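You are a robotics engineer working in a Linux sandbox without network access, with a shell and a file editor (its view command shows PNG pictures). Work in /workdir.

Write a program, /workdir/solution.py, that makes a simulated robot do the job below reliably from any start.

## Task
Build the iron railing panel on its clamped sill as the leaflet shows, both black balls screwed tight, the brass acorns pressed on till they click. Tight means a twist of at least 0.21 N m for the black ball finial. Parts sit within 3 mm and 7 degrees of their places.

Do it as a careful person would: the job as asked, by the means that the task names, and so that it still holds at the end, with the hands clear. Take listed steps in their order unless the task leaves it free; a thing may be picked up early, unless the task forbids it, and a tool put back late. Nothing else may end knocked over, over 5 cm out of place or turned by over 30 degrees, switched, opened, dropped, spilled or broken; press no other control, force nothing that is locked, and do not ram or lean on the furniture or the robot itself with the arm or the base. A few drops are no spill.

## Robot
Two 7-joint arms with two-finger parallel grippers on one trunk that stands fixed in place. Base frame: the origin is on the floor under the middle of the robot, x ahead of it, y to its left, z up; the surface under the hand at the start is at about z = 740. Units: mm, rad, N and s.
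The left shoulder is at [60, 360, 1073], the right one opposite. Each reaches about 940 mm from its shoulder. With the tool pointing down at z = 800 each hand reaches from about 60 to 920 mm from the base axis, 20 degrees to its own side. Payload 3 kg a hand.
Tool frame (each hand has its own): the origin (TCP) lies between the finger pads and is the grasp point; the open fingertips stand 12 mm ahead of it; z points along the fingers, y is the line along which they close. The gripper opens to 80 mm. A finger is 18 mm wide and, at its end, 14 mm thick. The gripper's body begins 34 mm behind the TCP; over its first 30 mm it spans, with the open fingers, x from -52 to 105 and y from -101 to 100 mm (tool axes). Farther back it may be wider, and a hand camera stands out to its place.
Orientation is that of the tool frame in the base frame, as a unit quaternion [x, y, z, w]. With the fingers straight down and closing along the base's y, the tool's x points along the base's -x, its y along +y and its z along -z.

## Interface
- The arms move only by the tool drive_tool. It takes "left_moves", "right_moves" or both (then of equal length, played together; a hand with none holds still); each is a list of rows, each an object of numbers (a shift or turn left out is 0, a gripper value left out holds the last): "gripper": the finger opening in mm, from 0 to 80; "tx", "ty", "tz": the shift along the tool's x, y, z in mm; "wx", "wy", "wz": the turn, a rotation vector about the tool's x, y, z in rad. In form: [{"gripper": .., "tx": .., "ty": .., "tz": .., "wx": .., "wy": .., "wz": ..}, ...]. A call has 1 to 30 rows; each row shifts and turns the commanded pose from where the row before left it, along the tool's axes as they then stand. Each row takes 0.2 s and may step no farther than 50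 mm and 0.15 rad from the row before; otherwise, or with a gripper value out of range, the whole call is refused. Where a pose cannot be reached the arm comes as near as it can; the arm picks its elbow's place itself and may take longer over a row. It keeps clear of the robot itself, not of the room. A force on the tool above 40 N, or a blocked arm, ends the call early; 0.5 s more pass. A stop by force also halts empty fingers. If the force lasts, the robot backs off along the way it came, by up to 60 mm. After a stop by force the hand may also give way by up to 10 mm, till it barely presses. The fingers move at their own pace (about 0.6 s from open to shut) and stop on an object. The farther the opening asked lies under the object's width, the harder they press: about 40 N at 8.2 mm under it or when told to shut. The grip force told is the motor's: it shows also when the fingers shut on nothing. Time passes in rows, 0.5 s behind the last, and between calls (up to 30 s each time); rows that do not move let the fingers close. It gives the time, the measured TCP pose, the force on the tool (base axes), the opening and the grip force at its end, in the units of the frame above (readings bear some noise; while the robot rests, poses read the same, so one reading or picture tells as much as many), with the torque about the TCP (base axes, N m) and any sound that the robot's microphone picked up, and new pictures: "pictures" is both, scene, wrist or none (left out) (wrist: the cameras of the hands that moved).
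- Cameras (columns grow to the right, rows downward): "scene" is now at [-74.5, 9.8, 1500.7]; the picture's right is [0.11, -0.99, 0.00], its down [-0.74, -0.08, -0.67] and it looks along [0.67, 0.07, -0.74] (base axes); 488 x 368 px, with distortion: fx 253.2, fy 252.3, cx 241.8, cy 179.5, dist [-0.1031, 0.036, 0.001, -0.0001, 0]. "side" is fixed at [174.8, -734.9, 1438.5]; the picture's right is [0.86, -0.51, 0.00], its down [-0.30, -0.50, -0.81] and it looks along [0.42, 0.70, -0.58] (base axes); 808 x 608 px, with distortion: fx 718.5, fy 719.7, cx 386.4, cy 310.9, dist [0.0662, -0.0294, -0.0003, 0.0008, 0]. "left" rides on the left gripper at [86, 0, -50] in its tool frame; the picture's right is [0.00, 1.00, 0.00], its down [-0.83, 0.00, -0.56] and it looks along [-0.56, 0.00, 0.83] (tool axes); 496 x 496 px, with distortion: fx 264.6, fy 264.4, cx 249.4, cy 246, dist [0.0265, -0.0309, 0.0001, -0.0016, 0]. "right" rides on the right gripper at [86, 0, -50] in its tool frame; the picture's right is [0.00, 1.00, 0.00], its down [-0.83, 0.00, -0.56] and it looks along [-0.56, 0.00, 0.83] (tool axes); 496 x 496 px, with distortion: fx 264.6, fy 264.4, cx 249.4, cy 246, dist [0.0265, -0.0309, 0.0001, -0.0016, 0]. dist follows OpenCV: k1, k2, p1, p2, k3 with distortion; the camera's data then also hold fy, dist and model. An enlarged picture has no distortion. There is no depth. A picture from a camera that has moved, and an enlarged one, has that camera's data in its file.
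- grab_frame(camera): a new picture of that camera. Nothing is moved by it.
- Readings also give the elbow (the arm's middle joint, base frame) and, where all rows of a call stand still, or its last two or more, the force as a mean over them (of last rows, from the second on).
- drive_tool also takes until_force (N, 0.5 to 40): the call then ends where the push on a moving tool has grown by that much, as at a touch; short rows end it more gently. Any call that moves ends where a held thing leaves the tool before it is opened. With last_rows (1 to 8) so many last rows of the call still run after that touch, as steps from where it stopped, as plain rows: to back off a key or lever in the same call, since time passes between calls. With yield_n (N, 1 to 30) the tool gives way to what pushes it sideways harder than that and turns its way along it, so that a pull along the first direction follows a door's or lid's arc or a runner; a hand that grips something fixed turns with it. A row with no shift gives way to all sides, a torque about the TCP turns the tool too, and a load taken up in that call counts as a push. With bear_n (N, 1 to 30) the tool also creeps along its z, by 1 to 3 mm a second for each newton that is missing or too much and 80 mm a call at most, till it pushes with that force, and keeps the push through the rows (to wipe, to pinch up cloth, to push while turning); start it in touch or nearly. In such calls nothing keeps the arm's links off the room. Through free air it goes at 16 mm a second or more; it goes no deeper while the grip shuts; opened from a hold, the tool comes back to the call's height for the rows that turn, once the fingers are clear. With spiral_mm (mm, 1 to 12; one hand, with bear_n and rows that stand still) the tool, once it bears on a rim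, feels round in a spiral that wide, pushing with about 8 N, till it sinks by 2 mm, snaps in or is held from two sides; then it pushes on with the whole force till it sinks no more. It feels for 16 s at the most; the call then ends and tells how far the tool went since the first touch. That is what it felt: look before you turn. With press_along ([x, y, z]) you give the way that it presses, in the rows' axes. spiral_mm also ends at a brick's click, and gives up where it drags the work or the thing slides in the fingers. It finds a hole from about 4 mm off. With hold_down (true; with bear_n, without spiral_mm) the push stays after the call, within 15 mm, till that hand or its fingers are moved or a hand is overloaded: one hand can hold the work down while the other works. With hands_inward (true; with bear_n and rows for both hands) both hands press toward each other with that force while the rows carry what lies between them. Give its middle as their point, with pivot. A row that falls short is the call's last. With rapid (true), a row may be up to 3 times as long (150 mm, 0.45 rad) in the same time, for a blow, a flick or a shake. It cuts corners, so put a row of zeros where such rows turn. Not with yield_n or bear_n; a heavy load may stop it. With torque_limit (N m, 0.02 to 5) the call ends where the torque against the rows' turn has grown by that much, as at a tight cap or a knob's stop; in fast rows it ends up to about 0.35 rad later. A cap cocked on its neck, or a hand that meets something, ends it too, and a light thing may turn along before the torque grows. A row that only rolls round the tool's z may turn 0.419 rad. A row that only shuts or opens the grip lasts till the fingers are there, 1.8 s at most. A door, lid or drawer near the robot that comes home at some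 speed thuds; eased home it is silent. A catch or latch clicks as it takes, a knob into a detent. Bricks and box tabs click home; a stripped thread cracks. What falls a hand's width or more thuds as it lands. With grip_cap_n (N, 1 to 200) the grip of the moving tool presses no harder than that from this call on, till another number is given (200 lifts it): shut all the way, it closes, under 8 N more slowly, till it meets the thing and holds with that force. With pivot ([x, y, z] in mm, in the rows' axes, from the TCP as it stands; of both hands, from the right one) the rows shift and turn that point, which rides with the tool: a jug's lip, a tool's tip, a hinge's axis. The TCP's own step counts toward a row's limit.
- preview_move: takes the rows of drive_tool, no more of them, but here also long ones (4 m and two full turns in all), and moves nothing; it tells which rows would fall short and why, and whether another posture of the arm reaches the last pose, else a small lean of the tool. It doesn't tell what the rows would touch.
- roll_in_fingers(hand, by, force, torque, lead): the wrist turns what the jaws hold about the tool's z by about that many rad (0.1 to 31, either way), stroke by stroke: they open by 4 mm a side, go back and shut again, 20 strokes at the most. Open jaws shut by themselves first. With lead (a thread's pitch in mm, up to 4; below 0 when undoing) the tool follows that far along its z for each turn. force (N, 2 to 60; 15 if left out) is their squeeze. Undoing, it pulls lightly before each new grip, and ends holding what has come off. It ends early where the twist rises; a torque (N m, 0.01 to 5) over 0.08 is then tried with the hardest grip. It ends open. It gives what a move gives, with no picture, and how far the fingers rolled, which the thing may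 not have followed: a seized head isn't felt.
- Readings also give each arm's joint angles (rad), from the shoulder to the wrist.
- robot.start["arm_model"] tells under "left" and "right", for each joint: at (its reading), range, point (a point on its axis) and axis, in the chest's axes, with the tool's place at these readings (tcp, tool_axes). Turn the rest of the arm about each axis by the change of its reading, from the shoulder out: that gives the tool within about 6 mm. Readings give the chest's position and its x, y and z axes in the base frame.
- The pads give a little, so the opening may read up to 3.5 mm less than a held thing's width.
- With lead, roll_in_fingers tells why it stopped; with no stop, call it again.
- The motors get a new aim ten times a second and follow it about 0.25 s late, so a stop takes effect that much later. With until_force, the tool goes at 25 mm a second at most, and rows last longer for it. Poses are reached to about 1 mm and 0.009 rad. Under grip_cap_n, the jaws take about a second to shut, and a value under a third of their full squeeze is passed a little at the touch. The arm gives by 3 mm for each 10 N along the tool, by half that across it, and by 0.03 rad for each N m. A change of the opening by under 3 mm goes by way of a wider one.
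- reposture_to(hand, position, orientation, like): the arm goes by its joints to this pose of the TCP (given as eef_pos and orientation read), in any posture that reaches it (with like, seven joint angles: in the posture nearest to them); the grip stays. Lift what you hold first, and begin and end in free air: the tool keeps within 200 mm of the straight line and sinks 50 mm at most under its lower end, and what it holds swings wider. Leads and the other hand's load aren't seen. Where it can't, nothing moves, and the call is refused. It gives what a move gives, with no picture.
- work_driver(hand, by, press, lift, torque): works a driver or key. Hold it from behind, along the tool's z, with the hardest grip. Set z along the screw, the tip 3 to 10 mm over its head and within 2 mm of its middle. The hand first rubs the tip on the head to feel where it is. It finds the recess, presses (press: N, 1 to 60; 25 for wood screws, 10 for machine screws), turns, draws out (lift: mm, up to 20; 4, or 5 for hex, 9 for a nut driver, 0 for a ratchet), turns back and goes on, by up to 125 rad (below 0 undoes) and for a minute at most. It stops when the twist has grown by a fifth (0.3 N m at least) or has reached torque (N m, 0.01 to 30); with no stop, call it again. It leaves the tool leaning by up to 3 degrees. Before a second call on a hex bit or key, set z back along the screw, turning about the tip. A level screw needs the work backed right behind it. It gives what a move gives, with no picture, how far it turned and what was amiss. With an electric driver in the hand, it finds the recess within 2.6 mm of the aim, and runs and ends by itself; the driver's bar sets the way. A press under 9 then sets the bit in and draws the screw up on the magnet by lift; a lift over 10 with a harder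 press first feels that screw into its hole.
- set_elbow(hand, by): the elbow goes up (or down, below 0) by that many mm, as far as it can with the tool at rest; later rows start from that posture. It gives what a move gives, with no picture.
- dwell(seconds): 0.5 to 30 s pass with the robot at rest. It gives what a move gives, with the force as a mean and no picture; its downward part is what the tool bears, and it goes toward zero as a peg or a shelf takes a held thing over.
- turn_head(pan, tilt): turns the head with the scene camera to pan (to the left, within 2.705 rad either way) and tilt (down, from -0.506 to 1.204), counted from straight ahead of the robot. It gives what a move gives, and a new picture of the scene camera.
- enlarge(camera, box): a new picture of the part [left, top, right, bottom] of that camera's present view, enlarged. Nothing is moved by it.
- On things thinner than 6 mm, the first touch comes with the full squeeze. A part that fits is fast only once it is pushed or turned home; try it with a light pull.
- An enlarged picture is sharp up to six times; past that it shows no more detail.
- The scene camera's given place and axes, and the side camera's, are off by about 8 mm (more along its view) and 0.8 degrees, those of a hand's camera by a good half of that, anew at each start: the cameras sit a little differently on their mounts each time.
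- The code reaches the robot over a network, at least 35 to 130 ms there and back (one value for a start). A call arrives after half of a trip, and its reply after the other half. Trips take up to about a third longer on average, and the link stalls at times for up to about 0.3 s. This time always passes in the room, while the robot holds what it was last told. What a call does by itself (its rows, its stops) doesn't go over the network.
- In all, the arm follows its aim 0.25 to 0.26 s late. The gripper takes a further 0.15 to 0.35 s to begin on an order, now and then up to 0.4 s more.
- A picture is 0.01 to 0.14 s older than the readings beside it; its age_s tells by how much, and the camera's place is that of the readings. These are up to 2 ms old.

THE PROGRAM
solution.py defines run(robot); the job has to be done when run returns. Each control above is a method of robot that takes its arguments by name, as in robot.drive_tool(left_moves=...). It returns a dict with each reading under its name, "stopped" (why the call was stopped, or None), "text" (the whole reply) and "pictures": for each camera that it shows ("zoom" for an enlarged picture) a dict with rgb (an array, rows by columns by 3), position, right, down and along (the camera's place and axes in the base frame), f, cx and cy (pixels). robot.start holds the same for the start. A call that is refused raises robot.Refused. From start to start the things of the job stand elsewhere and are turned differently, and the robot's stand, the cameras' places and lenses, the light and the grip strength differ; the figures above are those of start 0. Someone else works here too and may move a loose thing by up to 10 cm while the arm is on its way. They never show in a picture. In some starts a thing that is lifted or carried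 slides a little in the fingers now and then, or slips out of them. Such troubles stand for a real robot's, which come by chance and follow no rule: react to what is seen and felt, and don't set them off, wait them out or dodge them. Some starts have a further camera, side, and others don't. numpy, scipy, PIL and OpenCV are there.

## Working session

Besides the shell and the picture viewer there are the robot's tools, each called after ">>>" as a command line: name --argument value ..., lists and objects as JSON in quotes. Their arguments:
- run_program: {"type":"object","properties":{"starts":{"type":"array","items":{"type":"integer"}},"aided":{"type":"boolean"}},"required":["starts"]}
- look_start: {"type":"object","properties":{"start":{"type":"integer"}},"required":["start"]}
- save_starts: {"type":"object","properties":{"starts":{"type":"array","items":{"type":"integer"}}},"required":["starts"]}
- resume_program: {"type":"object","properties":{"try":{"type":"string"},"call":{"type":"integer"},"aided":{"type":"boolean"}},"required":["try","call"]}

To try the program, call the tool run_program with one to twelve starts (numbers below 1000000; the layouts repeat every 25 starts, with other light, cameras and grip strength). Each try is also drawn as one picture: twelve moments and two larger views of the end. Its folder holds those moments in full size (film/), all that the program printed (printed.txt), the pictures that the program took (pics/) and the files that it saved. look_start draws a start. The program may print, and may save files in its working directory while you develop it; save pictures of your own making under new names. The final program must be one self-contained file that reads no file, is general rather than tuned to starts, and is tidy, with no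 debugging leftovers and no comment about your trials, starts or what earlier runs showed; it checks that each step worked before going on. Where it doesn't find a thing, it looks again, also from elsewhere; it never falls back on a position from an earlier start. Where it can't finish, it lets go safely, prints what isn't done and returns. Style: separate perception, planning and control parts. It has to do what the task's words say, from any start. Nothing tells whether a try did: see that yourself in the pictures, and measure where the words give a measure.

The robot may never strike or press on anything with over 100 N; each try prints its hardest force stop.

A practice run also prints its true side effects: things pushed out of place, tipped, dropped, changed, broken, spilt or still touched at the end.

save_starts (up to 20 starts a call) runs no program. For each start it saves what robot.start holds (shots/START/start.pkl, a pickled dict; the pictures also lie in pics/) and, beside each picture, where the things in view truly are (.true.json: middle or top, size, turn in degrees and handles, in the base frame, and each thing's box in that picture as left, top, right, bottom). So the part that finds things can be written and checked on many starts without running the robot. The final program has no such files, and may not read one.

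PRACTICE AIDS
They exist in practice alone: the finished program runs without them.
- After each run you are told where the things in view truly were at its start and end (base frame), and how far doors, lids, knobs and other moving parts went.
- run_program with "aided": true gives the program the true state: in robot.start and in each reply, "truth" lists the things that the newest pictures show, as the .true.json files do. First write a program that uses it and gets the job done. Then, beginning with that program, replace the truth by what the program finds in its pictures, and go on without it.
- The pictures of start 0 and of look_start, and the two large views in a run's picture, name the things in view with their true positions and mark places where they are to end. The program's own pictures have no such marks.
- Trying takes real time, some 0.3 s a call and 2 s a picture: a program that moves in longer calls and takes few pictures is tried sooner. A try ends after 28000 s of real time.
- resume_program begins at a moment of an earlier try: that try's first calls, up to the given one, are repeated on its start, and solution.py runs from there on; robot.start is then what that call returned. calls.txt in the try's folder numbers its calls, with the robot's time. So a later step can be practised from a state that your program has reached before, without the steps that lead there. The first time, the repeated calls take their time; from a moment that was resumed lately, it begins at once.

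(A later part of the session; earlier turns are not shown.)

```bash
cd /workdir; cat src/00_head.py src/10_geometry.py src/20_drawings.py
```

```text
"""Builds the iron railing panel on its clamped sill.

The file has five parts: geometry, the kit's drawings, perception, planning and
control, followed by the job itself. Units are mm, rad and N.
"""

import itertools
from dataclasses import dataclass, field

import cv2
import numpy as np
from scipy.optimize import least_squares
from scipy.spatial.transform import Rotation
# ======================================================================
# Geometry
# ======================================================================

EX, EY, EZ = np.eye(3)


def unit(v):
    v = np.asarray(v, float)
    return v / max(np.linalg.norm(v), 1e-9)


def rotation(vector):
    return Rotation.from_rotvec(np.array(vector, float)).as_matrix()


def turn_vector(matrix):
    return Rotation.from_matrix(np.array(matrix)).as_rotvec()


def pose(position=(0, 0, 0), axes=None):
    """A rigid pose as a 4 x 4 matrix."""
    out = np.eye(4)
    out[:3, 3] = position
    if axes is not None:
        out[:3, :3] = axes
    return out


def turned(vector):
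    return pose(axes=rotation(vector))


def axes_from(z, y):
    """Right-handed axes with this z, and y as near to the given one as can be."""
    z = unit(z)
    x = unit(np.cross(y, z))
    return np.column_stack([x, np.cross(z, x), z])


def inverse(frame):
    return pose(-frame[:3, :3].T @ frame[:3, 3], frame[:3, :3].T)


def apply(frame, points):
    return np.asarray(points, float) @ frame[:3, :3].T + frame[:3, 3]


def shifted(frame, shift):
    """The pose moved along the base axes."""
    return pose(frame[:3, 3] + shift, frame[:3, :3])


def turned_about(frame, point, vector):
    """The pose turned about a point by a rotation vector in the base axes."""
    turn = rotation(vector)
    return pose(point - turn @ point, turn) @ frame


def nudged(frame, step):
    """The pose after a small step (shift, turn) along its own axes."""
    return frame @ pose(step[:3], rotation(step[3:]))


def between(a, b, share):
    turn = turn_vector(a[:3, :3].T @ b[:3, :3])
    return pose(a[:3, 3] + share * (b[:3, 3] - a[:3, 3]), a[:3, :3] @ rotation(share * turn))


def apart(a, b):
    """Distance (mm) and angle (rad) between two poses."""
    return (float(np.linalg.norm(a[:3, 3] - b[:3, 3])),
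            float(np.linalg.norm(turn_vector(a[:3, :3].T @ b[:3, :3]))))


def angle_between(a, b):
    return float(np.arccos(np.clip(unit(a) @ unit(b), -1, 1)))


def heading_of(frame):
    return float(np.arctan2(frame[1, 0], frame[0, 0]))


def tool_down(heading):
    """Axes of a tool that points down; at heading 0 its camera looks ahead."""
    return rotation(EZ * heading) @ np.diag([-1.0, 1.0, -1.0])


class Boxes:
    """A set of rounded boxes: centres, axes, half sizes and rounding radii."""

    def __init__(self, centre, axes, half, radius):
        self.centre, self.axes, self.half, self.radius = centre, axes, half, radius

    @classmethod
    def spanning(cls, spans):
        """From rows (x0, x1, y0, y1, z0, z1) or the same with a radius."""
        rows = np.array([tuple(s) + (0.0,) * (7 - len(s)) for s in spans], float).reshape(-1, 7)
        low, high = rows[:, 0:6:2], rows[:, 1:6:2]
        return cls((low + high) / 2, np.tile(np.eye(3), (len(rows), 1, 1)), np.abs(high - low) / 2, rows[:, 6])

    @classmethod
    def capsule(cls, a, b, radius):
        a, b = np.asarray(a, float), np.asarray(b, float)
        along = unit(b - a)
        axes = axes_from(along, np.eye(3)[np.argmin(np.abs(along))])
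        half = np.array([[0, 0, np.linalg.norm(b - a) / 2]])
        return cls(((a + b) / 2)[None], axes[None], half, np.array([float(radius)]))

    @classmethod
    def joined(cls, sets):
        sets = list(sets) or [cls.spanning([])]
        return cls(*(np.concatenate([getattr(s, key) for s in sets]) for key in ("centre", "axes", "half", "radius")))

    def __len__(self):
        return len(self.radius)

    def placed(self, frames):
        """The set under one pose, or under each of many in turn."""
        frames = np.asarray(frames).reshape(-1, 4, 4)
        turn = frames[:, :3, :3]
        centre = np.einsum("nij,kj->nki", turn, self.centre) + frames[:, None, :3, 3]
        return Boxes(centre.reshape(-1, 3), (turn[:, None] @ self.axes[None]).reshape(-1, 3, 3),
                     np.tile(self.half, (len(frames), 1)), np.tile(self.radius, len(frames)))

    def grown(self, margin):
        return Boxes(self.centre, self.axes, self.half, self.radius + margin)

    def corners(self):
        signs = np.array(list(itertools.product((-1, 1), repeat=3)))
        local = signs[None] * (self.half + self.radius[:, None])[:, None]
        return self.centre[:, None] + np.einsum("nij,nkj->nki", self.axes, local)

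    def gaps(self, other, most=80.0):
        """For each box a lower bound of its distance to the other set, told up to `most`."""
        out = np.full(len(self), most)
        if not len(self) or not len(other):
            return out
        local = np.einsum("nmi,mij->nmj", self.centre[:, None] - other.centre[None], other.axes)
        outside = local - np.clip(local, -other.half, other.half)
        reach = np.linalg.norm(self.half, axis=1) + self.radius
        i, j = np.nonzero(np.linalg.norm(outside, axis=2) - reach[:, None] - other.radius < most)
        if not len(i):
            return out
        mine, theirs = self.axes[i].transpose(0, 2, 1), other.axes[j].transpose(0, 2, 1)
        offset = self.centre[i] - other.centre[j]
        line = offset
        for _ in range(2):
            near = np.einsum("pk,pki->pi", np.clip(np.einsum("pi,pki->pk", line, theirs),
                                                   -other.half[j], other.half[j]), theirs)
            line = offset + np.einsum("pk,pki->pi", np.clip(np.einsum("pi,pki->pk", near - offset, mine),
                                                            -self.half[i], self.half[i]), mine)
        crossed = np.cross(mine[:, :, None], theirs[:, None]).reshape(-1, 9, 3)
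        ways = np.concatenate([mine, theirs, crossed, (line - near)[:, None]], axis=1)
        length = np.linalg.norm(ways, axis=2)
        ways = ways / np.maximum(length, 1e-9)[..., None]
        gap = (np.abs(ways @ offset[..., None]) - np.abs(ways @ self.axes[i]) @ self.half[i][..., None]
               - np.abs(ways @ other.axes[j]) @ other.half[j][..., None])[..., 0]
        gap = np.where(length > 1e-3, gap, -np.inf).max(axis=1) - self.radius[i] - other.radius[j]
        np.minimum.at(out, i, gap)
        return out
# ======================================================================
# The kit's drawings
# ======================================================================

SILL_HEIGHT = 28.0
SEAT_HEIGHT = 28.8
HOLE_PITCH = 37.5
TENON = 22.0
SHOULDER = 135.0
RAIL_THICKNESS = 8.0
THREAD_PITCH = 1.25
TENON_PLAY = 0.125


@dataclass
class Shape:
    """A rigid thing, as convex pieces for the pictures and as boxes for the planner.

    `rests` are the ways it can lie, the usual one first, as poses over the spot of the table
    under its middle. It looks the same after a turn by `period` about its own z."""
    name: str
    colour: str
    pieces: list
    boxes: Boxes
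    middle: np.ndarray
    period: float
    rough: list = field(default_factory=list)
    rests: list = field(default_factory=list)

    def __post_init__(self):
        self.middle = np.array(self.middle, float)
        self.points = np.vstack(self.pieces + self.rough)
        self.reach = float(np.linalg.norm(self.points - self.middle, axis=1).max())

    def lying(self, turn, raised=0.0):
        """Its pose when turned that way, with the lowest point on the table or raised over it."""
        axes = rotation(turn) if np.ndim(turn) == 1 else turn
        middle = axes @ self.middle
        return pose([-middle[0], -middle[1], raised - (self.points @ axes.T)[:, 2].min()], axes)


def loft(*rings):
    """A convex piece through rings of (outline, height)."""
    return np.vstack([np.c_[outline, np.full(len(outline), z)] for outline, z in rings])


def oblong(x, y=None):
    return np.array([(-1, -1), (1, -1), (1, 1), (-1, 1)]) * (x / 2, (x if y is None else y) / 2)


def polygon(radius, corners=16):
    angles = (np.arange(corners) + 0.5) * 2 * np.pi / corners
    return radius * np.c_[np.cos(angles), np.sin(angles)]


def bevelled(width, bevel):
    """A square with its corners cut."""
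    return np.vstack([oblong(width, width - 2 * bevel), oblong(width - 2 * bevel, width)])


def slab(x, y, low, high, at=(0, 0)):
    return loft((oblong(x, y) + at, low), (oblong(x, y) + at, high))


def tenon():
    return loft((oblong(5.5), -TENON), (bevelled(9.8, 0.8), 2.9 - TENON), (bevelled(9.8, 0.8), 0))


def draw_scroll():
    strap = np.array([(2, 8), (3.3, 15), (5.4, 20), (8.1, 25), (11.8, 30), (16, 35), (19.8, 40), (22.6, 45),
                      (24.2, 50), (24.5, 54.5), (23.8, 59), (21.5, 64), (17.8, 67.6), (12.8, 68.9), (8.4, 67.5),
                      (5.1, 64), (3.9, 59), (4.8, 54.4), (7.3, 51.4), (10.5, 50.8), (12.9, 52.7)])
    way = np.gradient(strap, axis=0)
    across = way[:, ::-1] * (1, -1) / np.linalg.norm(way, axis=1, keepdims=True) * 1.5
    pieces = [tenon(), slab(15.5, 15.5, 0, 8.4)]
    for side, k in itertools.product((-1, 1), range(len(strap) - 1)):
        quad = np.vstack([strap[k:k + 2] + across[k:k + 2], strap[k:k + 2] - across[k:k + 2]]) * (side, 1)
        pieces.append(np.vstack([np.c_[np.full(4, x), quad] for x in (-7.1, 7.1)]))
    boxes = Boxes.spanning([(-5, 5, -5, 5, -TENON, 0), (-8, 8, -8, 8, 0, 9), (-7, 7, -9, 9, 9, 24),
                            (-7, 7, -18, 18, 24, 36), (-7, 7, -26, 26, 36, 70.5)])
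    shape = Shape("scroll", "iron", pieces, boxes, (0, 0, 24.5), np.pi)
    flat = rotation(EY * np.pi / 2)
    leans = [(0, 0), (0.42, 0), (-0.42, 0), (0, 0.45), (0, -0.45), (-0.15, 0.9), (-0.15, -0.9), (-0.25, 1.4), (-0.25, -1.4)]
    shape.rests = [shape.lying(rotation(EY * pitch) @ rotation(EX * roll) @ flat) for pitch, roll in leans]
    return shape


def draw_bar():
    pin = loft((polygon(3.9, 10), SHOULDER), (polygon(3.9, 10), SHOULDER + 18), (polygon(1.85, 10), SHOULDER + 21))
    square = bevelled(13.85, 0.8)
    pieces = [tenon(), loft((square, 0), (square, 29)), loft((square, 113), (square, SHOULDER)), pin]
    twist = loft((polygon(8.2, 10), 29), (polygon(8.2, 10), 113))
    boxes = Boxes.spanning([(-5, 5, -5, 5, -TENON, 0), (-8, 8, -8, 8, 0, SHOULDER),
                            (-4, 4, -4, 4, SHOULDER, SHOULDER + 21)])
    shape = Shape("bar", "iron", pieces, boxes, (0, 0, 67), np.pi / 2, rough=[twist])
    shape.rests = [shape.lying(EY * (np.pi / 2 + pitch)) for pitch in (0, 0.2, -0.2)]
    return shape


def draw_post(*stretches):
    """The post, with the outline taken from these stretches of its shaft."""
    stud = loft((polygon(3.9, 10), SHOULDER), (polygon(3.9, 10), SHOULDER + 19))
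    square = bevelled(15.55, 0.5)
    pieces = [tenon()] + [loft((square, low), (square, high)) for low, high in stretches]
    boxes = Boxes.spanning([(-5, 5, -5, 5, -TENON, 0), (-8, 8, -8, 8, 0, SHOULDER),
                            (-4, 4, -4, 4, SHOULDER, SHOULDER + 19)])
    shape = Shape("post", "iron", pieces, boxes, (0, 0, 66), np.pi / 2, rough=[stud, loft((square, 0), (square, SHOULDER))])
    shape.rests = [shape.lying(EY * (np.pi / 2 + pitch)) for pitch in (0, 0.2, -0.2)]
    return shape


def draw_rail():
    half = RAIL_THICKNESS / 2
    hole = polygon(5.1, 12)
    cell = hole / np.abs(hole).max(axis=1, keepdims=True) * 12.5
    pieces = [slab(25, 5.5, -half, half, (0, side * 165.25)) for side in (-1, 1)]
    pieces += [slab(25, 50, -half, half, (0, 75 * k + 37.5)) for k in range(-2, 2)]
    for k, n in itertools.product(range(-2, 3), range(12)):
        wedge = np.vstack([hole[[n - 1, n]], cell[[n - 1, n]]]) + (0, 75 * k)
        pieces.append(loft((wedge, -half), (wedge, half)))
    shape = Shape("rail", "iron", pieces, Boxes.spanning([(-12.5, 12.5, -168, 168, -half, half)]), (0, 0, 0), np.pi)
    shape.rests = [shape.lying(EY * roll) for roll in (0, 0.3, -0.3, 0.6, -0.6)]
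    return shape


def draw_ball():
    head = loft((polygon(9.8, 8), 12.1), (polygon(14.35, 8), 19.1), (polygon(14.35, 8), 30.7), (polygon(8, 8), 37.6))
    stem = loft((polygon(11), 0), (polygon(11), 12))
    boxes = Boxes.spanning([(-4, 4, -4, 4, 6, 12, 6), (-6, 6, -6, 6, 20, 30, 8)])
    shape = Shape("ball", "iron", [stem, head], boxes, (0, 0, 19), np.pi / 4)
    shape.rests = [shape.lying(EY * pitch) for pitch in (0, 1.55, 2.3, np.pi)]
    return shape


def draw_acorn():
    rings = ((8.4, 0), (8.4, 17)), ((13.2, 16.6), (14.5, 23), (12.5, 24)), ((1.8, 38), (2.4, 42.9))
    dome = (12.5, 24), (12.25, 28), (11.2, 32.7), (8.15, 36.8), (3.6, 39.3)
    pieces = [loft(*((polygon(r), z) for r, z in ring)) for ring in (*rings, dome)]
    boxes = Boxes.spanning([(-3, 3, -3, 3, 5.5, 12, 5.5), (-5, 5, -5, 5, 22, 33, 9.5)])
    shape = Shape("acorn", "brass", pieces, boxes, (0, 0, 21.3), 0.0)
    shape.rests = [shape.lying(EY * pitch) for pitch in (0, 1.3, 1.9)]
    return shape


def draw_fixture(name, colour, period, *slabs):
    """A fixed thing of slabs (x size, y size, bottom, top[, centre]) over its foot on the table."""
    pieces = [slab(*s) for s in slabs]
    boxes = Boxes.spanning([np.column_stack([p.min(axis=0), p.max(axis=0)]).ravel() for p in pieces])
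    shape = Shape(name, colour, pieces, boxes, (0, 0, max(s[3] for s in slabs) / 2), period)
    shape.rests = [np.eye(4)]
    return shape


def draw_leaflet():
    slope = np.arctan2(134, 265)
    lean = pose((-96.5, 0, 0), rotation(EY * slope))
    sheet = apply(lean, slab(2, 420, 0, 297))
    boxes = Boxes.joined([Boxes.spanning([(-2, 60, -211, 211, 0, 297)]).placed(lean),
                          Boxes.spanning([(-96, 97, -211, 211, 0, 20), (0, 97, -211, 211, 0, 200)])])
    shape = Shape("leaflet", "paper", [sheet], boxes, (-30, 0, 132), 2 * np.pi)
    shape.rests = [np.eye(4)]
    return shape


SCROLL, BAR, RAIL, BALL, ACORN = draw_scroll(), draw_bar(), draw_rail(), draw_ball(), draw_acorn()
POST, POST_ENDS = draw_post((0, SHOULDER)), draw_post((0, 8), (SHOULDER - 8, SHOULDER))
UPRIGHTS, FINIALS = (BAR, POST), (BALL, ACORN)
KIT = (RAIL, BALL, BALL, ACORN, ACORN, ACORN, SCROLL, SCROLL, SCROLL, SCROLL)
LEAFLET = draw_leaflet()
RACK = draw_fixture("rack", "walnut", np.pi, (144, 164, 0, 28), (144, 188, 0, 4))
BLOCK = draw_fixture("block", "walnut", np.pi, (124, 129, 0, 28), (124, 153, 0, 4))
BATTEN = draw_fixture("batten", "walnut", np.pi, (58, 16, 0, 12))
SILL = draw_fixture("sill", "iron", np.pi, (70, 418, 0, 6), (26, 340, 0, SILL_HEIGHT),
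                    *((24, 38, 0, 35, (0, y)) for y in (-182, 182)),
                    *((14, 14, 0, 41, (0, y)) for y in (-186, 186)),
                    *((12, 12, 0, 12, (x, y)) for x in (-25, 25) for y in (-198, 198)))
SILL_PLATE = SILL.pieces.pop(0)
BLOCK_SOCKETS = [(x, y, 28) for x in (-40, 40) for y in (-43, 43)]
BLOCK_TOPS = [(-40, 0, 28), (40, 0, 28), (0, 43, 28), (0, -43, 28)]
RACK_SOCKETS = [(BAR, (50, y, 28)) for y in (-60, 0, 60)] + [(POST, (-50, y, 28)) for y in (-30, 30)]
SOCKETS = {"sill": [(0, HOLE_PITCH * hole, SEAT_HEIGHT) for hole in range(-4, 5)],
           "rack": [socket for _, socket in RACK_SOCKETS], "block": BLOCK_SOCKETS}

# The leaflet's steps: the part, the holes of the sill that it goes in or over, and its height.
RAIL_TOP = SEAT_HEIGHT + SHOULDER + RAIL_THICKNESS
STEPS = ((SCROLL, (-3, -1, 1, 3), SEAT_HEIGHT), (BAR, (-2, 0, 2), SEAT_HEIGHT), (POST, (-4, 4), SEAT_HEIGHT),
         (RAIL, (0,), RAIL_TOP - RAIL_THICKNESS / 2), (BALL, (-4, 4), RAIL_TOP), (ACORN, (-2, 0, 2), RAIL_TOP))
PANEL = [(shape, pose((0, HOLE_PITCH * hole, height))) for shape, holes, height in STEPS for hole in holes]

# The bench in the sill's frame: its top, and the fences behind it and on its left.
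BENCH_TOP = (-238, 460, -598, 598)
FENCES = [(540, 900, -2000, 2000, -740, 1500), (-2000, 900, 688, 1000, -740, 1500)]
# The robot's own plate and the head's pole, in the base frame.
ROBOT_PLATE = (-200, 175, -520, 520, 700, 740)
HEAD_POLE = (-160, -60, -45, 45, 740, 1560)


@dataclass(eq=False)
class Thing:
    """A thing on the bench, the views that show it there and the holds that have failed on it.

    It is fixed, loose, held, fitted or missing."""
    shape: Shape
    frame: np.ndarray
    state: str = "loose"
    views: list = field(default_factory=list)
    failed: list = field(default_factory=list)

    @property
    def middle(self):
        return apply(self.frame, self.shape.middle)

    @property
    def points(self):
        return apply(self.frame, self.shape.points)

    def boxes(self):
        return self.shape.boxes.placed(self.frame)
```

```bash
cd /workdir; cat src/45_planner.py src/40_kinematics.py
```

```text
# ======================================================================
# Planning: free postures and routes
# ======================================================================

SIDES = ("left", "right")
OTHER = {"left": "right", "right": "left"}
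TRAVEL_ROOM = 18.0
ARM_ROOM = 12.0


class Trouble(Exception):
    """A step did not work; the message says what was found."""


class Balked(Trouble):
    """The robot refused a move."""


def finger_boxes(opening):
    spans = []
    for sign in (-1, 1):
        inner = opening / 2
        spans += [(-9.5, 9.5, sign * inner, sign * (inner + 14.5), -6, 12.3),
                  (-10.5, 10.5, sign * (inner + 5), sign * (inner + 22), -17, -6),
                  (-11, 11, sign * (inner + 11), sign * (inner + 27), -34, -17)]
    return Boxes.spanning(spans)


PALM = Boxes.spanning([(-17, 17, -98, 98, -112, -40, 6),
                       (-53, -20, -18, 18, -83, -44),
                       (70, 110, -15, 15, -80, -43),
                       (20, 80, -8, 8, -98, -62),
                       (-5, 5, -5, 5, -190, -135, 41),
                       (-28, 28, -92, 92, -160, -112)])


def hand_boxes(opening):
    return Boxes.joined([finger_boxes(opening), PALM])


@dataclass
class Limb:
    """What the planner knows of one arm."""
    chain: Chain
    joints: np.ndarray
    tool: np.ndarray
    opening: float = 80.0
    load: Boxes = field(default_factory=lambda: Boxes.spanning([]))

    def hand(self, opening=None):
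        return Boxes.joined([hand_boxes(self.opening if opening is None else opening), self.load])

    def link_boxes(self, joints=None):
        frames = self.chain.frames(self.joints if joints is None else joints)
        return [boxes.placed(frames[:, link]) for link, boxes in self.chain.links]


@dataclass
class Plan:
    """A posture at the first of some tool poses, from which the others are reached straight."""
    cost: float
    joints: np.ndarray
    tools: list
    tag: object = None


class Planner:
    """Finds postures and joint-space routes that keep an arm off the room and the other arm."""

    def __init__(self, limbs):
        self.limbs = limbs
        self.random = np.random.default_rng(0)

    def body(self, side, joints=None, with_load=True):
        """The boxes of an arm with its hand, as it stands or in another posture."""
        limb = self.limbs[side]
        tool = limb.tool if joints is None else limb.chain.tools(joints)
        hand = limb.hand() if with_load else hand_boxes(limb.opening)
        return Boxes.joined(limb.link_boxes(joints) + [hand.placed(tool)])

    def within_reach(self, tools):
        """Which of these tool poses at least one arm is long enough for."""
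        return np.any([limb.chain.within_reach(tools) for limb in self.limbs.values()], axis=0)

    def stretch(self, points):
        """How far points lie out from the nearer shoulder."""
        return np.min([np.linalg.norm((points - limb.chain.points[1])[..., :2], axis=-1) for limb in self.limbs.values()], axis=0)

    def arm_room(self, side, joints, obstacles):
        """The least distance from the arm's links to the obstacles, for each posture."""
        sets = self.limbs[side].link_boxes(joints)
        return Boxes.joined(sets).gaps(obstacles).reshape(len(sets), -1).min(axis=0)

    def hand_room(self, side, tools, obstacles, hand=None):
        """The least distance from the hand and its load to the obstacles, for each tool pose."""
        hand = self.limbs[side].hand() if hand is None else hand
        return hand.placed(tools).gaps(obstacles, 40.0).reshape(-1, len(hand)).min(axis=1)

    def room(self, side, joints, obstacles):
        tools = self.limbs[side].chain.tools(joints)
        return np.minimum(self.arm_room(side, joints, obstacles), self.hand_room(side, tools, obstacles))

    def postures(self, side, tools, obstacles, tries=20):
        """(cost, joints), best first, of postures at the first tool pose from which straight
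        moves through the others stay within the joints' ranges and keep the links clear."""
        limb = self.limbs[side]
        chain = limb.chain
        seeds = EASY_POSTURE + self.random.normal(size=(tries, 7)) * [0.5, 0.4, 0.5, 0.3, 0.7, 0.4, 0.0]
        seeds[:, 6] = np.linspace(chain.low[6] + 0.3, chain.high[6] - 0.3, tries)
        eased, ok = chain.solve(tools[0], np.vstack([limb.joints, seeds]), ease=0.25)
        loose, loose_ok = chain.solve(tools[0], np.vstack([limb.joints, seeds]), rounds=25)
        first = np.vstack([eased[ok], loose[loose_ok]])
        if not len(first):
            return []
        first = first[np.unique(np.round(first / 0.12), axis=0, return_index=True)[1]]
        joints, good = first, np.ones(len(first), bool)
        strain, room = chain.strain(first), self.arm_room(side, first, obstacles)
        good &= room > TRAVEL_ROOM + 2
        for tool in sampled_line(tools, 40.0, 0.2)[1:]:
            moved, ok = chain.solve(tool, joints, rounds=8)
            good &= ok & (np.abs(moved - joints).max(axis=1) < 0.5)
            joints = moved
            strain = np.maximum(strain, chain.strain(joints))
            room = np.minimum(room, self.arm_room(side, joints, obstacles))
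        good &= room > ARM_ROOM
        cost = strain + 0.04 * ((first - limb.joints) ** 2).sum(axis=1) + 0.03 * np.maximum(0, 60 - room)
        return [(cost[k], first[k]) for k in np.argsort(cost) if good[k]]

    def choose(self, side, options, obstacles, keep=3, most=40):
        """The best plan for options (cost, tool poses, tag), or None; the first pose must be in free air."""
        options = sorted(options, key=lambda option: option[0])
        if not options:
            return None
        free = self.hand_room(side, np.array([tools[0] for _, tools, _ in options]), obstacles) > TRAVEL_ROOM
        free &= [self.limbs[side].chain.within_reach(np.array(tools)).all() for _, tools, _ in options]
        plans = []
        for cost, tools, tag in list(itertools.compress(options, free))[:most]:
            if len(plans) >= keep or (plans and cost > min(plan.cost for plan in plans)):
                break
            postures = self.postures(side, tools, obstacles)
            if postures:
                plans.append(Plan(cost + postures[0][0], postures[0][1], tools, tag))
        return min(plans, key=lambda plan: plan.cost, default=None)

    def follows(self, side, tools, obstacles):
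        """Whether the arm can go straight through these tool poses from its present posture."""
        limb = self.limbs[side]
        joints = limb.joints[None]
        for tool in sampled_line(tools, 40.0, 0.2):
            moved, ok = limb.chain.solve(tool, joints, rounds=8)
            if not ok[0] or np.abs(moved - joints).max() > 0.5 or self.arm_room(side, moved, obstacles)[0] < ARM_ROOM:
                return False
            joints = moved
        return True

    def route(self, side, goal, obstacles, patience, inside=None):
        """Joint-space waypoints from the present posture to the goal, or None.

        `inside` tells how far points lie within an area that the tool is to stay over."""
        start = self.limbs[side].joints
        chain = self.limbs[side].chain
        ends = self.room(side, np.array([start, goal]), obstacles)
        border = inside and min(90.0, inside(chain.tools([start, goal])[:, :3, 3]).min() - 15)

        def free(a, b):
            count = int(np.abs(a - b).max() / 0.035) + 2
            joints = np.linspace(a, b, count)
            if inside and inside(chain.tools(joints)[:, :3, 3]).min() < border:
                return False
            need = np.full(count, TRAVEL_ROOM)
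            for end, room in zip((start, goal), ends):
                need = np.minimum(need, room - 1 + 40 * np.abs(joints - end).max(axis=1))
            return all((self.room(side, joints[k::4], obstacles) >= need[k::4]).all() for k in range(min(4, count)))

        if free(start, goal):
            return [goal]
        tools = chain.tools([start, goal])
        for height in (0, 60, 120, 200):
            top = tools[:, 2, 3].max() + height
            rise = [chain.solve(shifted(tool, EZ * (top - tool[2, 3])), q)[0][0] for tool, q in zip(tools, (start, goal))]
            for shares in ((), (0.25, 0.5, 0.75)):
                path = [start, rise[0]] + [self._on_line(chain, *rise, share) for share in shares] + [rise[1], goal]
                if all(free(a, b) for a, b in zip(path, path[1:])):
                    return shortened(path, free)[1:]
        path = self._grow_trees(chain, start, goal, free, patience)
        return None if path is None else shortened(path, free)[1:]

    @staticmethod
    def _on_line(chain, a, b, share):
        """The posture between two others, with the tool pulled onto the straight line between them."""
        joints = a + share * (b - a)
        first, last, tool = chain.tools([a, b, joints])
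        return chain.solve(pose(between(first, last, share)[:3, 3], tool[:3, :3]), joints, rounds=10)[0][0]

    def _grow_trees(self, chain, start, goal, free, patience):
        trees = [[(start, None)], [(goal, None)]]
        for count in range(patience):
            mine, theirs = trees[count % 2], trees[1 - count % 2]
            share = self.random.random()
            middle = (start * share + goal * (1 - share) + 0.5 * EASY_POSTURE) / 1.5
            aim = np.clip(middle + self.random.normal(size=7) * 0.6, chain.low + 0.2, chain.high - 0.2)
            near = min(mine, key=lambda node: np.linalg.norm(node[0] - aim))
            new = near[0] + (aim - near[0]) * min(1, 0.7 / np.linalg.norm(aim - near[0]))
            if not free(near[0], new):
                continue
            mine.append((new, near))
            far = min(theirs, key=lambda node: np.linalg.norm(node[0] - new))
            if free(new, far[0]):
                path = lineage(mine[-1])[::-1] + lineage(far)
                return path if count % 2 == 0 else path[::-1]
        return None


def lineage(node):
    return [] if node is None else [node[0]] + lineage(node[1])


def shortened(path, free):
    out, at = [path[0]], 0
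    while at < len(path) - 1:
        at = next(k for k in range(len(path) - 1, at, -1) if k == at + 1 or free(path[at], path[k]))
        out.append(path[at])
    return out


def sampled_line(tools, step, turn):
    """Poses along straight moves through the given ones, the first included."""
    out = [tools[0]]
    for a, b in zip(tools, tools[1:]):
        distance, angle = apart(a, b)
        count = max(1, int(np.ceil(max(distance / step, angle / turn))))
        out += [between(a, b, (k + 1) / count) for k in range(count)]
    return out
# ======================================================================
# Planning: the arms' kinematics
# ======================================================================

EASY_POSTURE = np.array([0.2, 0.0, 0.0, 2.2, 0.0, 1.0, -0.5])
POSTURE_WEIGHT = np.array([0.6, 0.6, 1.0, 0.2, 0.6, 0.2, 0.1])
JOINT_MARGIN = 0.1


class Chain:
    """One arm's joints and link volumes, from the model that the robot gives."""

    def __init__(self, model, chest):
        self.rest = np.array(model["at"], float)
        self.low, self.high = np.array(model["range"], float).T
        self.points = apply(chest, model["point"])
        self.axes = np.array([chest[:3, :3] @ unit(a) for a in model["axis"]])
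        tool_axes = np.array(model["tool_axes"], float)
        self.tool = chest @ pose(model["tcp"], axes_from(tool_axes[2], tool_axes[1]))
        self.skew = np.array([np.cross(np.eye(3), a) for a in self.axes])
        self.links = self._link_volumes()
        bends = np.tile(self.rest, (60, 1))
        bends[:, 3] = np.linspace(self.low[3], self.high[3], len(bends))
        wrists = self.frames(bends)[:, 3, :3] @ np.r_[self.points[4], 1]
        self.length = np.linalg.norm(wrists - self.points[1], axis=1).max()

    def _link_volumes(self):
        shoulder, _, upper, elbow, wrist, _, hub = self.points
        hinge, side = self.axes[3], -self.axes[5] * np.sign(shoulder[1])
        forward = unit(self.axes[4] * np.sign(self.axes[4] @ (wrist - elbow)))
        root = wrist + forward * ((elbow - wrist) @ forward)
        back = -self.tool[:3, 2]
        axle = self.tool[:3, 3] + back * ((wrist - self.tool[:3, 3]) @ back)
        return [(1, Boxes.capsule(shoulder + 0.4 * (upper - shoulder), upper, 66)),
                (2, Boxes.capsule(elbow - 55 * hinge, elbow + 55 * hinge, 62)),
                (3, Boxes.capsule(root + 30 * forward, wrist - 200 * forward, 66)),
                (4, Boxes.capsule(wrist - 190 * forward + 55 * side, wrist + 85 * side, 48)),
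                (4, Boxes.capsule(wrist - 5 * side, wrist + 70 * side, 52)),
                (5, Boxes.capsule(axle + 40 * back, axle - 55 * back, 52))]

    def frames(self, joints):
        """The motion of each link from the model's posture, for rows of joint angles."""
        change = np.atleast_2d(joints) - self.rest
        turn = (np.eye(3) + np.sin(change)[..., None, None] * self.skew
                + (1 - np.cos(change))[..., None, None] * (self.skew @ self.skew))
        out = np.zeros(change.shape + (4, 4))
        out[..., :3, :3] = turn
        out[..., :3, 3] = self.points - (turn @ self.points[..., None])[..., 0]
        out[..., 3, 3] = 1
        for k in range(1, 7):
            out[:, k] = out[:, k - 1] @ out[:, k]
        return out

    def tools(self, joints):
        return self.frames(joints)[:, 6] @ self.tool

    def within_reach(self, tools):
        """Which of these tool poses the stretched arm is long enough for."""
        wrist = apply(inverse(self.tool), self.points[4])
        shoulder = np.einsum("...i,...ij->...j", self.points[1] - tools[..., :3, 3], tools[..., :3, :3])
        aside = np.linalg.norm(shoulder[..., :2], axis=-1) - np.linalg.norm(wrist[:2])
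        return np.hypot(aside, shoulder[..., 2] - wrist[2]) < self.length

    def solve(self, goal, seeds, rounds=40, ease=0.0):
        """Joint angles near the seeds that reach the goal, and which of them do."""
        joints = np.array(np.atleast_2d(seeds), float)
        low, high = self.low + JOINT_MARGIN, self.high - JOINT_MARGIN
        for count in range(rounds + 1):
            frames = self.frames(joints)
            tools = frames[:, 6] @ self.tool
            miss = np.hstack([(goal[..., :3, 3] - tools[:, :3, 3]) / 300,
                              turn_vector(goal[..., :3, :3] @ tools[:, :3, :3].transpose(0, 2, 1))])
            error = np.linalg.norm(miss, axis=1)
            if count == rounds or (not ease and error.max() < 1e-3):
                break
            axes = (frames[..., :3, :3] @ self.axes[..., None])[..., 0]
            points = (frames[..., :3, :3] @ self.points[..., None])[..., 0] + frames[..., :3, 3]
            jacobian = np.concatenate([np.cross(axes, tools[:, None, :3, 3] - points) / 300, axes], axis=2)
            square = jacobian.transpose(0, 2, 1) @ jacobian + 2e-3 * np.eye(6)
            drift = np.zeros_like(joints)
            if count < rounds - 10:
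                drift = ease * POSTURE_WEIGHT * (EASY_POSTURE - joints)
            wanted = miss[..., None] - jacobian.transpose(0, 2, 1) @ drift[..., None]
            step = drift + (jacobian @ np.linalg.solve(square, wanted))[..., 0]
            step *= np.minimum(1, 0.5 / np.maximum(np.abs(step).max(axis=1, keepdims=True), 1e-9))
            joints = np.clip(joints + step, low, high)
        return joints, error < 5e-3

    def strain(self, joints):
        """How awkward each posture is."""
        room = np.minimum(joints - self.low, self.high - joints)
        return ((POSTURE_WEIGHT * (joints - EASY_POSTURE) ** 2).sum(axis=-1)
                + 30 * (np.maximum(0, 0.4 - room) ** 2).sum(axis=-1))
```

```bash
cd /workdir; cat src/47_grasps.py
```

```text
# ======================================================================
# Planning: grasps and places to put a part
# ======================================================================

PAD_SPOTS = ((0, 3, 0.0), (0, 6.5, 0.1), (0, 8.5, 0.2), (0, 10, 0.4), (4, 8, 0.25), (-4, 8, 0.25), (6, 9, 0.4), (-6, 9, 0.4))
PLAN_MARGIN, LANDING_MARGIN = 1.0, -0.4
PLAYS = (3.5, 7.0)
HOOK_PLAY, RUN_IN = 2.4, 16.0
PIN_WIDTH, POST_WIDTH, FINIAL_WIDTH = 8, 16, 28
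FINGERTIP = (6.0, 12.0)
DRAG_LENGTHS = (25, 50, 80, 120, 170, 230)
EASY_STRETCH = 660.0
SKEW_COST = 7.0


@dataclass(eq=False)
class Grasp:
    """The tool's pose in a part's frame. A `square` grasp has the pads flat on the part, a `hooked` one has
    a finger in the part's hollow, and the grasps of a `family` differ only in where on the pads they hold it."""
    hold: np.ndarray
    width: float
    cost: float = 0.0
    square: bool = True
    family: object = None
    hooked: bool = False

    def run_up(self, tool):
        """The pose from which the fingers go in along their own length."""
        return tool @ pose((0, 0, -RUN_IN * self.hooked))


@dataclass(eq=False)
class Berth:
    """A pose to put a part in: on the table, in a socket of the block, or in its seat in the panel."""
    kind: str
    frame: np.ndarray
    cost: float = 0.0
    seat: object = None


def grasps_round(site, closing, width, cost, square=True):
    """Grasps that close along this line on the site, coming from all round it."""
    closing = unit(closing)
    first = unit(np.cross(closing, np.cross(closing, EZ if abs(closing[2]) < 0.9 else EX)))
    grasps = []
    for sign, angle in itertools.product((1, -1), np.radians(np.arange(-180, 180, 15))):
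        axes = axes_from(rotation(closing * angle) @ first, sign * closing)
        family = object()
        for x, z, extra in PAD_SPOTS:
            grasps.append(Grasp(pose(np.array(site) - axes @ (x, 0, z), axes), width, cost + extra, square, family))
    return grasps


def hooked_grasps():
    """Grasps of a scroll by its two curls, with one finger inside the heart."""
    grasps = []
    for face, sign in itertools.product((EX, -EX), (1, -1)):
        axes, family = axes_from(face, sign * EZ), object()
        grasps += [Grasp(pose((0, 0, 59.4) - depth * face, axes), 19.5, 1.5 + extra, False, family, True)
                   for depth, extra in ((6.5, 0.0), (8.5, 0.1), (10.5, 0.3), (12.5, 0.8))]
    return grasps


def swept_hand(width, play):
    """The room that the hand needs to shut on, or let go of, a part of this width."""
    return Boxes.joined([finger_boxes(width + 2 * play), finger_boxes(width), PALM.grown(3)])


def lean_of(tool):
    return float(np.arccos(np.clip(-tool[2, 2], -1, 1)))


def level_line(angle):
    return np.array([np.cos(angle), np.sin(angle), 0.0])


def list_grasps(shape):
    if shape is SCROLL:
        sites = [((0, 0, 54.5), EY, 52, 0.0), ((0, 0, 59), EX, 14, 0.2), ((0, 0, 4.5), EY, 16, 0.0), ((0, 0, 4.5), EX, 16, 0.2)]
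        sites += [((0, 0, 4.5), level_line(a), 16 * (abs(np.cos(a)) + abs(np.sin(a))), 1.5, False)
                  for a in np.radians((-60, -30, 30, 60))]
    elif shape in UPRIGHTS:
        top, middle = (14, 16) if shape is BAR else (16, 16)
        sites = [((0, 0, z), line, width, cost) for line in (EX, EY) for z, width, cost in ((124, top, 0), (80, middle, 1))]
    elif shape is RAIL:
        sites = [((0, y, 0), EX, 25, abs(y) / 15) for y in (0, -15, 15, -30, 30)]
        sites += [((0, 0, 0), (np.cos(a), 0, np.sin(a)), 25 * np.cos(a) + 8 * abs(np.sin(a)), 2.0 if abs(a) < 0.3 else SKEW_COST, False)
                  for a in np.radians((-80, -60, -45, -30, -15, -8, 8, 15, 30, 45, 60, 80))]
    elif shape is BALL:
        sites = [((0, 0, 24), level_line(a), FINIAL_WIDTH, 0.0) for a in np.radians((0, 45, 90, 135))]
    else:
        sites = [((0, 0, 20), level_line(a), FINIAL_WIDTH, 0.0) for a in np.radians(np.arange(0, 180, 22.5))]
    if shape in FINIALS:
        sites += [(shape.middle, EZ, 2 * shape.middle[2], 2.5, False)]
        sites += [((0, 0, 23), (0, side, 1), 32, 3.0, False) for side in (-1, 1)]
    return [grasp for site in sites for grasp in grasps_round(*site)] + (hooked_grasps() if shape is SCROLL else [])


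def suits(shape, grasp, berth):
    """Whether a part held so can be worked into the berth."""
    if berth.kind == "table":
        return True
    if shape is BALL:
        return grasp.hold[2, 2] < -0.998 and np.linalg.norm(grasp.hold[:2, 3]) < 1.5
    return grasp.square


@dataclass
class Transfer:
    """How one hand can take a part and put it in a berth; `play` is the fingers' gap to the part."""
    cost: float
    side: str
    grasp: Grasp
    play: float
    taking: Plan
    berth: Berth


class Transfers:
    """Plans how to get a part from where it lies to a berth."""

    def __init__(self, planner, bench):
        self.planner, self.bench = planner, bench
        self.grasps = {shape.name: list_grasps(shape) for shape in (SCROLL, BAR, POST, RAIL, BALL, ACORN)}

    def plays(self, grasps, frames, obstacles, margin):
        """For each grasp at its part's pose the widest play with which the hand is clear, or 0."""
        tools = np.array([frame @ grasp.hold for grasp, frame in zip(grasps, frames)]).reshape(-1, 4, 4)
        widths = np.array([grasp.width for grasp in grasps])
        plays = np.zeros(len(grasps))
        for width in np.unique(widths):
            mine = np.nonzero(widths == width)[0]
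            for play in (HOOK_PLAY,) if grasps[mine[0]].hooked else PLAYS:
                if len(mine):
                    hand = swept_hand(width, play)
                    room = hand.placed(tools[mine]).gaps(obstacles, 3.0).reshape(-1, len(hand)).min(axis=1)
                    mine = mine[room >= margin]
                    plays[mine] = play
        return plays

    def shaft(self, side, shape, frame, grasp, play, obstacles):
        """A plan for going straight down from free air to this grasp on a part posed so, or None."""
        tool = frame @ grasp.hold
        tools = np.array([shifted(tool, EZ * height) for height in range(0, 229, 12)])
        hand, load = swept_hand(grasp.width, play), shape.boxes.placed(inverse(grasp.hold))
        room = self.planner.hand_room(side, tools, obstacles, hand)
        if grasp.hooked:
            room = np.minimum(room, self.planner.hand_room(side, grasp.run_up(tools), obstacles, hand))
        wide = Boxes.joined([hand, finger_boxes(80)])
        free = np.minimum(self.planner.hand_room(side, tools, shape.boxes.placed(frame), wide),
                          self.planner.hand_room(side, tools, obstacles, Boxes.joined([wide, load]))) > TRAVEL_ROOM + 1
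        free[:4] = False
        top = int(free.argmax())
        if not free[top] or room[:top].min() < LANDING_MARGIN:
            return None
        postures = self.planner.postures(side, [tools[top], tool], obstacles)
        return Plan(postures[0][0], postures[0][1], [tools[top], tool], play) if postures else None

    def takes(self, part, frame, obstacles, every=1):
        """(cost, grasp, play) of the grasps with which the hand is clear at the part, of `every` so many."""
        shape = part.shape
        grasps = [grasp for grasp in self.grasps[shape.name][::every] if (frame[2] @ grasp.hold)[2] < -np.cos(0.95)]
        tools = np.array([frame @ grasp.hold for grasp in grasps])
        usable = self.planner.within_reach(tools) & (self.planner.hand_room(None, tools, shape.boxes.placed(frame), PALM) > 3)
        grasps = list(itertools.compress(grasps, usable))
        return [(grasp.cost + 0.5 * lean_of(frame @ grasp.hold) ** 2 + 0.1 * (PLAYS[-1] - play)
                 + sum(np.abs(grasp.hold - hold)[:3, :3].max() < 0.3 for hold in part.failed), grasp, play)
                for grasp, play in zip(grasps, self.plays(grasps, [frame] * len(grasps), obstacles, PLAN_MARGIN)) if play]

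    def landings(self, shape, takes, berths, obstacles, margin=PLAN_MARGIN):
        """(cost, take, berth, play), the best first, of the berths that these takes can put the part in."""
        pairs = [(take[0] + berth.cost + 0.6 * lean ** 2, take, berth) for take in takes for berth in berths
                 if (lean := lean_of(berth.frame @ take[1].hold)) < 1.65 - 0.05 * margin and suits(shape, take[1], berth)]
        pairs = sorted(pairs, key=lambda pair: pair[0])[:1200]
        plays = self.plays([take[1] for _, take, _ in pairs], [berth.frame for _, _, berth in pairs], obstacles, margin)
        return [(*pair, play) for pair, play in zip(pairs, plays) if play]

    def find(self, part, berths, frame=None, ahead=(), skip=()):
        """The best transfer of the part, from its own or another pose, or None.

        The things `ahead` will stand in the way by then, and those to `skip` will not."""
        frame = part.frame if frame is None else frame
        obstacles = Boxes.joined([self.bench.obstacles([part, *skip])] + [thing.boxes() for thing in ahead])
        known, found = {}, []

        def shaft(side, place, grasp, play):
            key = (side, id(place), grasp.family)
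            if key not in known:
                known[key] = (grasp, self.shaft(side, part.shape, place, grasp, play, obstacles))
            return known[key][1] if known[key][0] is grasp else None

        for cost, (_, grasp, play), berth, letting in self.landings(
                part.shape, self.takes(part, frame, obstacles), berths, obstacles):
            if len(known) > 120 or len(found) > 5 or (found and cost + 0.5 > min(each.cost for each in found)):
                break
            for side in SIDES:
                reached = self.planner.limbs[side].chain.within_reach(np.array([frame, berth.frame]) @ grasp.hold).all()
                taking = reached and shaft(side, frame, grasp, play)
                landing = taking and shaft(side, berth.frame, grasp, letting)
                if landing:
                    twist = 0.1 * np.abs(taking.joints - landing.joints).max() ** 2
                    found.append(Transfer(cost + 0.5 * (taking.cost + landing.cost) + twist, side, grasp, play, taking, berth))
        return min(found, key=lambda each: each.cost, default=None)

    def landing(self, side, part, grasp, berths):
        """(plan, berth) for putting down a part that is held so, or None."""
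        obstacles = self.bench.obstacles([part])
        plans = []
        for cost, _, berth, play in self.landings(part.shape, [(0.0, grasp)], berths, obstacles, LANDING_MARGIN)[:30]:
            plan = self.shaft(side, part.shape, berth.frame, grasp, play, obstacles)
            if plan is not None:
                plans.append((cost + plan.cost, plan, berth))
            if len(plans) > 3:
                break
        return min(plans, key=lambda each: each[0])[1:] if plans else None

    def side_grip(self, post):
        """(side, plan) for sliding the fingers round a post of the panel from the side, or None."""
        obstacles, hand = self.bench.obstacles([post]), swept_hand(POST_WIDTH, PLAYS[-1])
        options = []
        for height, line in itertools.product((85, 100, 112), (EX, EY)):
            for grasp in grasps_round((0, 0, height), line, POST_WIDTH, 0.0)[::len(PAD_SPOTS)]:
                tools = np.array([post.frame @ grasp.hold @ pose((0, 0, -back)) for back in range(0, 81, 10)])
                if (0.8 < lean_of(tools[0]) < 1.6 and self.planner.hand_room(None, tools, obstacles, hand).min() > 2
                        and self.planner.hand_room(None, tools[:1], post.boxes(), PALM)[0] > 3):
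                    options.append((lean_of(tools[0]), [tools[-1], tools[0]], None))
        return self.either_hand(options)

    def top_grip(self, finial, turn):
        """(side, plan) for coming down round a finial on the panel and turning it by this angle, or None."""
        tools = [finial.frame @ pose((0, 0, 26), tool_down(k * np.pi / 4)) for k in range(8)]
        return self.either_hand([(0.0, [shifted(tool, EZ * 56), tool, tool @ turned(EZ * turn)], None) for tool in tools], 8)

    def difficulty(self, part, frame, obstacles):
        """How hard it would be to take the part from this pose, once it has sunk onto the table where it can."""
        upright = frame[:3, np.abs(frame[2, :3]).argmax()]
        flat = turned_about(frame, apply(frame, part.shape.middle), np.cross(upright * np.sign(upright[2]), EZ))
        flat = shifted(flat, EZ * (self.bench.level - apply(flat, part.shape.points)[:, 2].min()))
        if part.shape not in FINIALS and part.shape.boxes.placed(flat).gaps(self.bench.thing_boxes([part])).min() > 0:
            frame = flat
        costs = sorted(cost for cost, _, _ in self.takes(part, frame, obstacles, 3))
        return float(np.mean((costs + [SKEW_COST] * 12)[:12]))

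    def drags(self, part):
        """Level shifts, the best first, that draw a part freely to where it is easier to take."""
        bench, others, obstacles = self.bench, self.bench.thing_boxes([part]), self.bench.obstacles([part])
        avoided = Boxes.joined([others, Boxes.spanning([(-30, 30, -170, 170, 0, 200)]).placed(bench.frame)])
        along = part.frame[:3, 1 if part.shape is RAIL else 2]
        heading = np.arctan2(along[1], along[0]) if abs(along[2]) < 0.9 else heading_of(bench.frame)
        least, found = min(part.boxes().gaps(others).min(), 2.0) - 1.0, []
        for way in (level_line(heading + k * np.pi / 6) for k in range(12)):
            for length in range(5, DRAG_LENGTHS[-1] + 1, 5):
                frame = shifted(part.frame, length * way)
                boxes, middle = part.shape.boxes.placed(frame), part.middle + length * way
                if boxes.gaps(others).min() < least or bench.inside(middle) < min(50, bench.inside(part.middle)):
                    break
                if length in DRAG_LENGTHS:
                    found.append((self.difficulty(part, frame, obstacles) + length / 150 - boxes.gaps(avoided).min() / 80
                                  + max(0.0, self.planner.stretch(middle) - EASY_STRETCH) / 60, length * way))
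        return [shift for _, shift in sorted(found, key=lambda each: each[0])]

    def drag(self, part):
        """(side, plan) for setting the shut fingertips on top of a part and drawing it along, or None."""
        spot = apply(part.frame, (0, 0, 54)) if part.shape is SCROLL else part.middle
        tip = spot + EZ * (200 - ray_hits(spot + EZ * 200, -EZ[None], part.boxes())[0])
        obstacles, hand = self.bench.obstacles([part]), hand_boxes(0)
        for shift in self.drags(part)[:12]:
            options = []
            for heading, lean in itertools.product(np.arange(12) * np.pi / 6, (0, 0.4, -0.4, 0.8, -0.8)):
                axes = tool_down(heading) @ rotation(EY * lean)
                touch = pose(tip, axes) @ pose((-FINGERTIP[0] * np.sign(lean), 0, -FINGERTIP[1]))
                tools = [shifted(touch, EZ * 160), touch, shifted(touch, shift), shifted(touch, shift + EZ * 160)]
                sunk = [shifted(tool, EZ * (self.bench.level - tip[2])) for tool in tools[1:3]]
                if (self.planner.hand_room(None, np.array(sampled_line(tools, 12.0, 1.0)), obstacles, hand).min() > 3
                        and self.planner.hand_room(None, np.array(sunk), obstacles, PALM).min() > 0):
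                    options.append((abs(lean), tools[:3], None))
            if (drag := self.either_hand(options)) is not None:
                return drag
        return None

    def either_hand(self, options, keep=3):
        plans = [(side, self.planner.choose(side, options, self.bench.obstacles(), keep)) for side in SIDES]
        return min((each for each in plans if each[1] is not None), key=lambda each: each[1].cost, default=None)

    def table_berths(self, part, count=4):
        """Places to lay the part at a few free spots of the table: near it, but away from all else."""
        shape, bench = part.shape, self.bench
        turns = (0.0, np.pi / 2) if shape is RAIL else (0.0,)
        places = np.array([bench.frame @ pose((x, y, 0), rotation(EZ * turn)) for turn in turns
                           for x in np.arange(-165, 241, 25.0) for y in np.arange(-500, 501, 25.0)])
        foot = Boxes.spanning([(0, 0, -155, 155, 0, 30, 14) if shape is RAIL else (0, 0, 0, 0, 0, 30, shape.reach)])
        feet = foot.placed(places)
        panel = Boxes.spanning([(-100, 100, -200, 200, 0, 200)]).placed(bench.frame)
        room = feet.gaps(Boxes.joined([bench.thing_boxes([part]), panel]))
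        battens = bench.of(BATTEN, "fixed")
        if shape is RAIL and len(battens) == 2:
            across = np.all([feet.gaps(batten.boxes()) < -25 for batten in battens], axis=0)
            room[across] = feet.gaps(bench.thing_boxes([part] + battens))[across]
            places[across, 2, 3] += battens[0].shape.points[:, 2].max()
        edge = bench.inside(feet.corners()).min(axis=1)
        cost = (np.maximum(0, 60 - room) / 25 + np.maximum(0, 70 - edge) / 30
                + np.maximum(0, self.planner.stretch(feet.centre) - EASY_STRETCH) / 60
                + np.linalg.norm(feet.centre - part.middle, axis=1) / 300)
        cost[(room < 12) | (edge < 20)] = np.inf
        berths = []
        while len(berths) < count and np.isfinite(cost.min()):
            best = int(cost.argmin())
            headings = (0.0, np.pi) if shape is RAIL else np.arange(12) * np.pi / 6
            berths.append([Berth("table", places[best] @ turned(EZ * heading), cost[best]) for heading in headings])
            cost[np.linalg.norm(feet.centre - feet.centre[best], axis=1) < 90] = np.inf
        return berths
```

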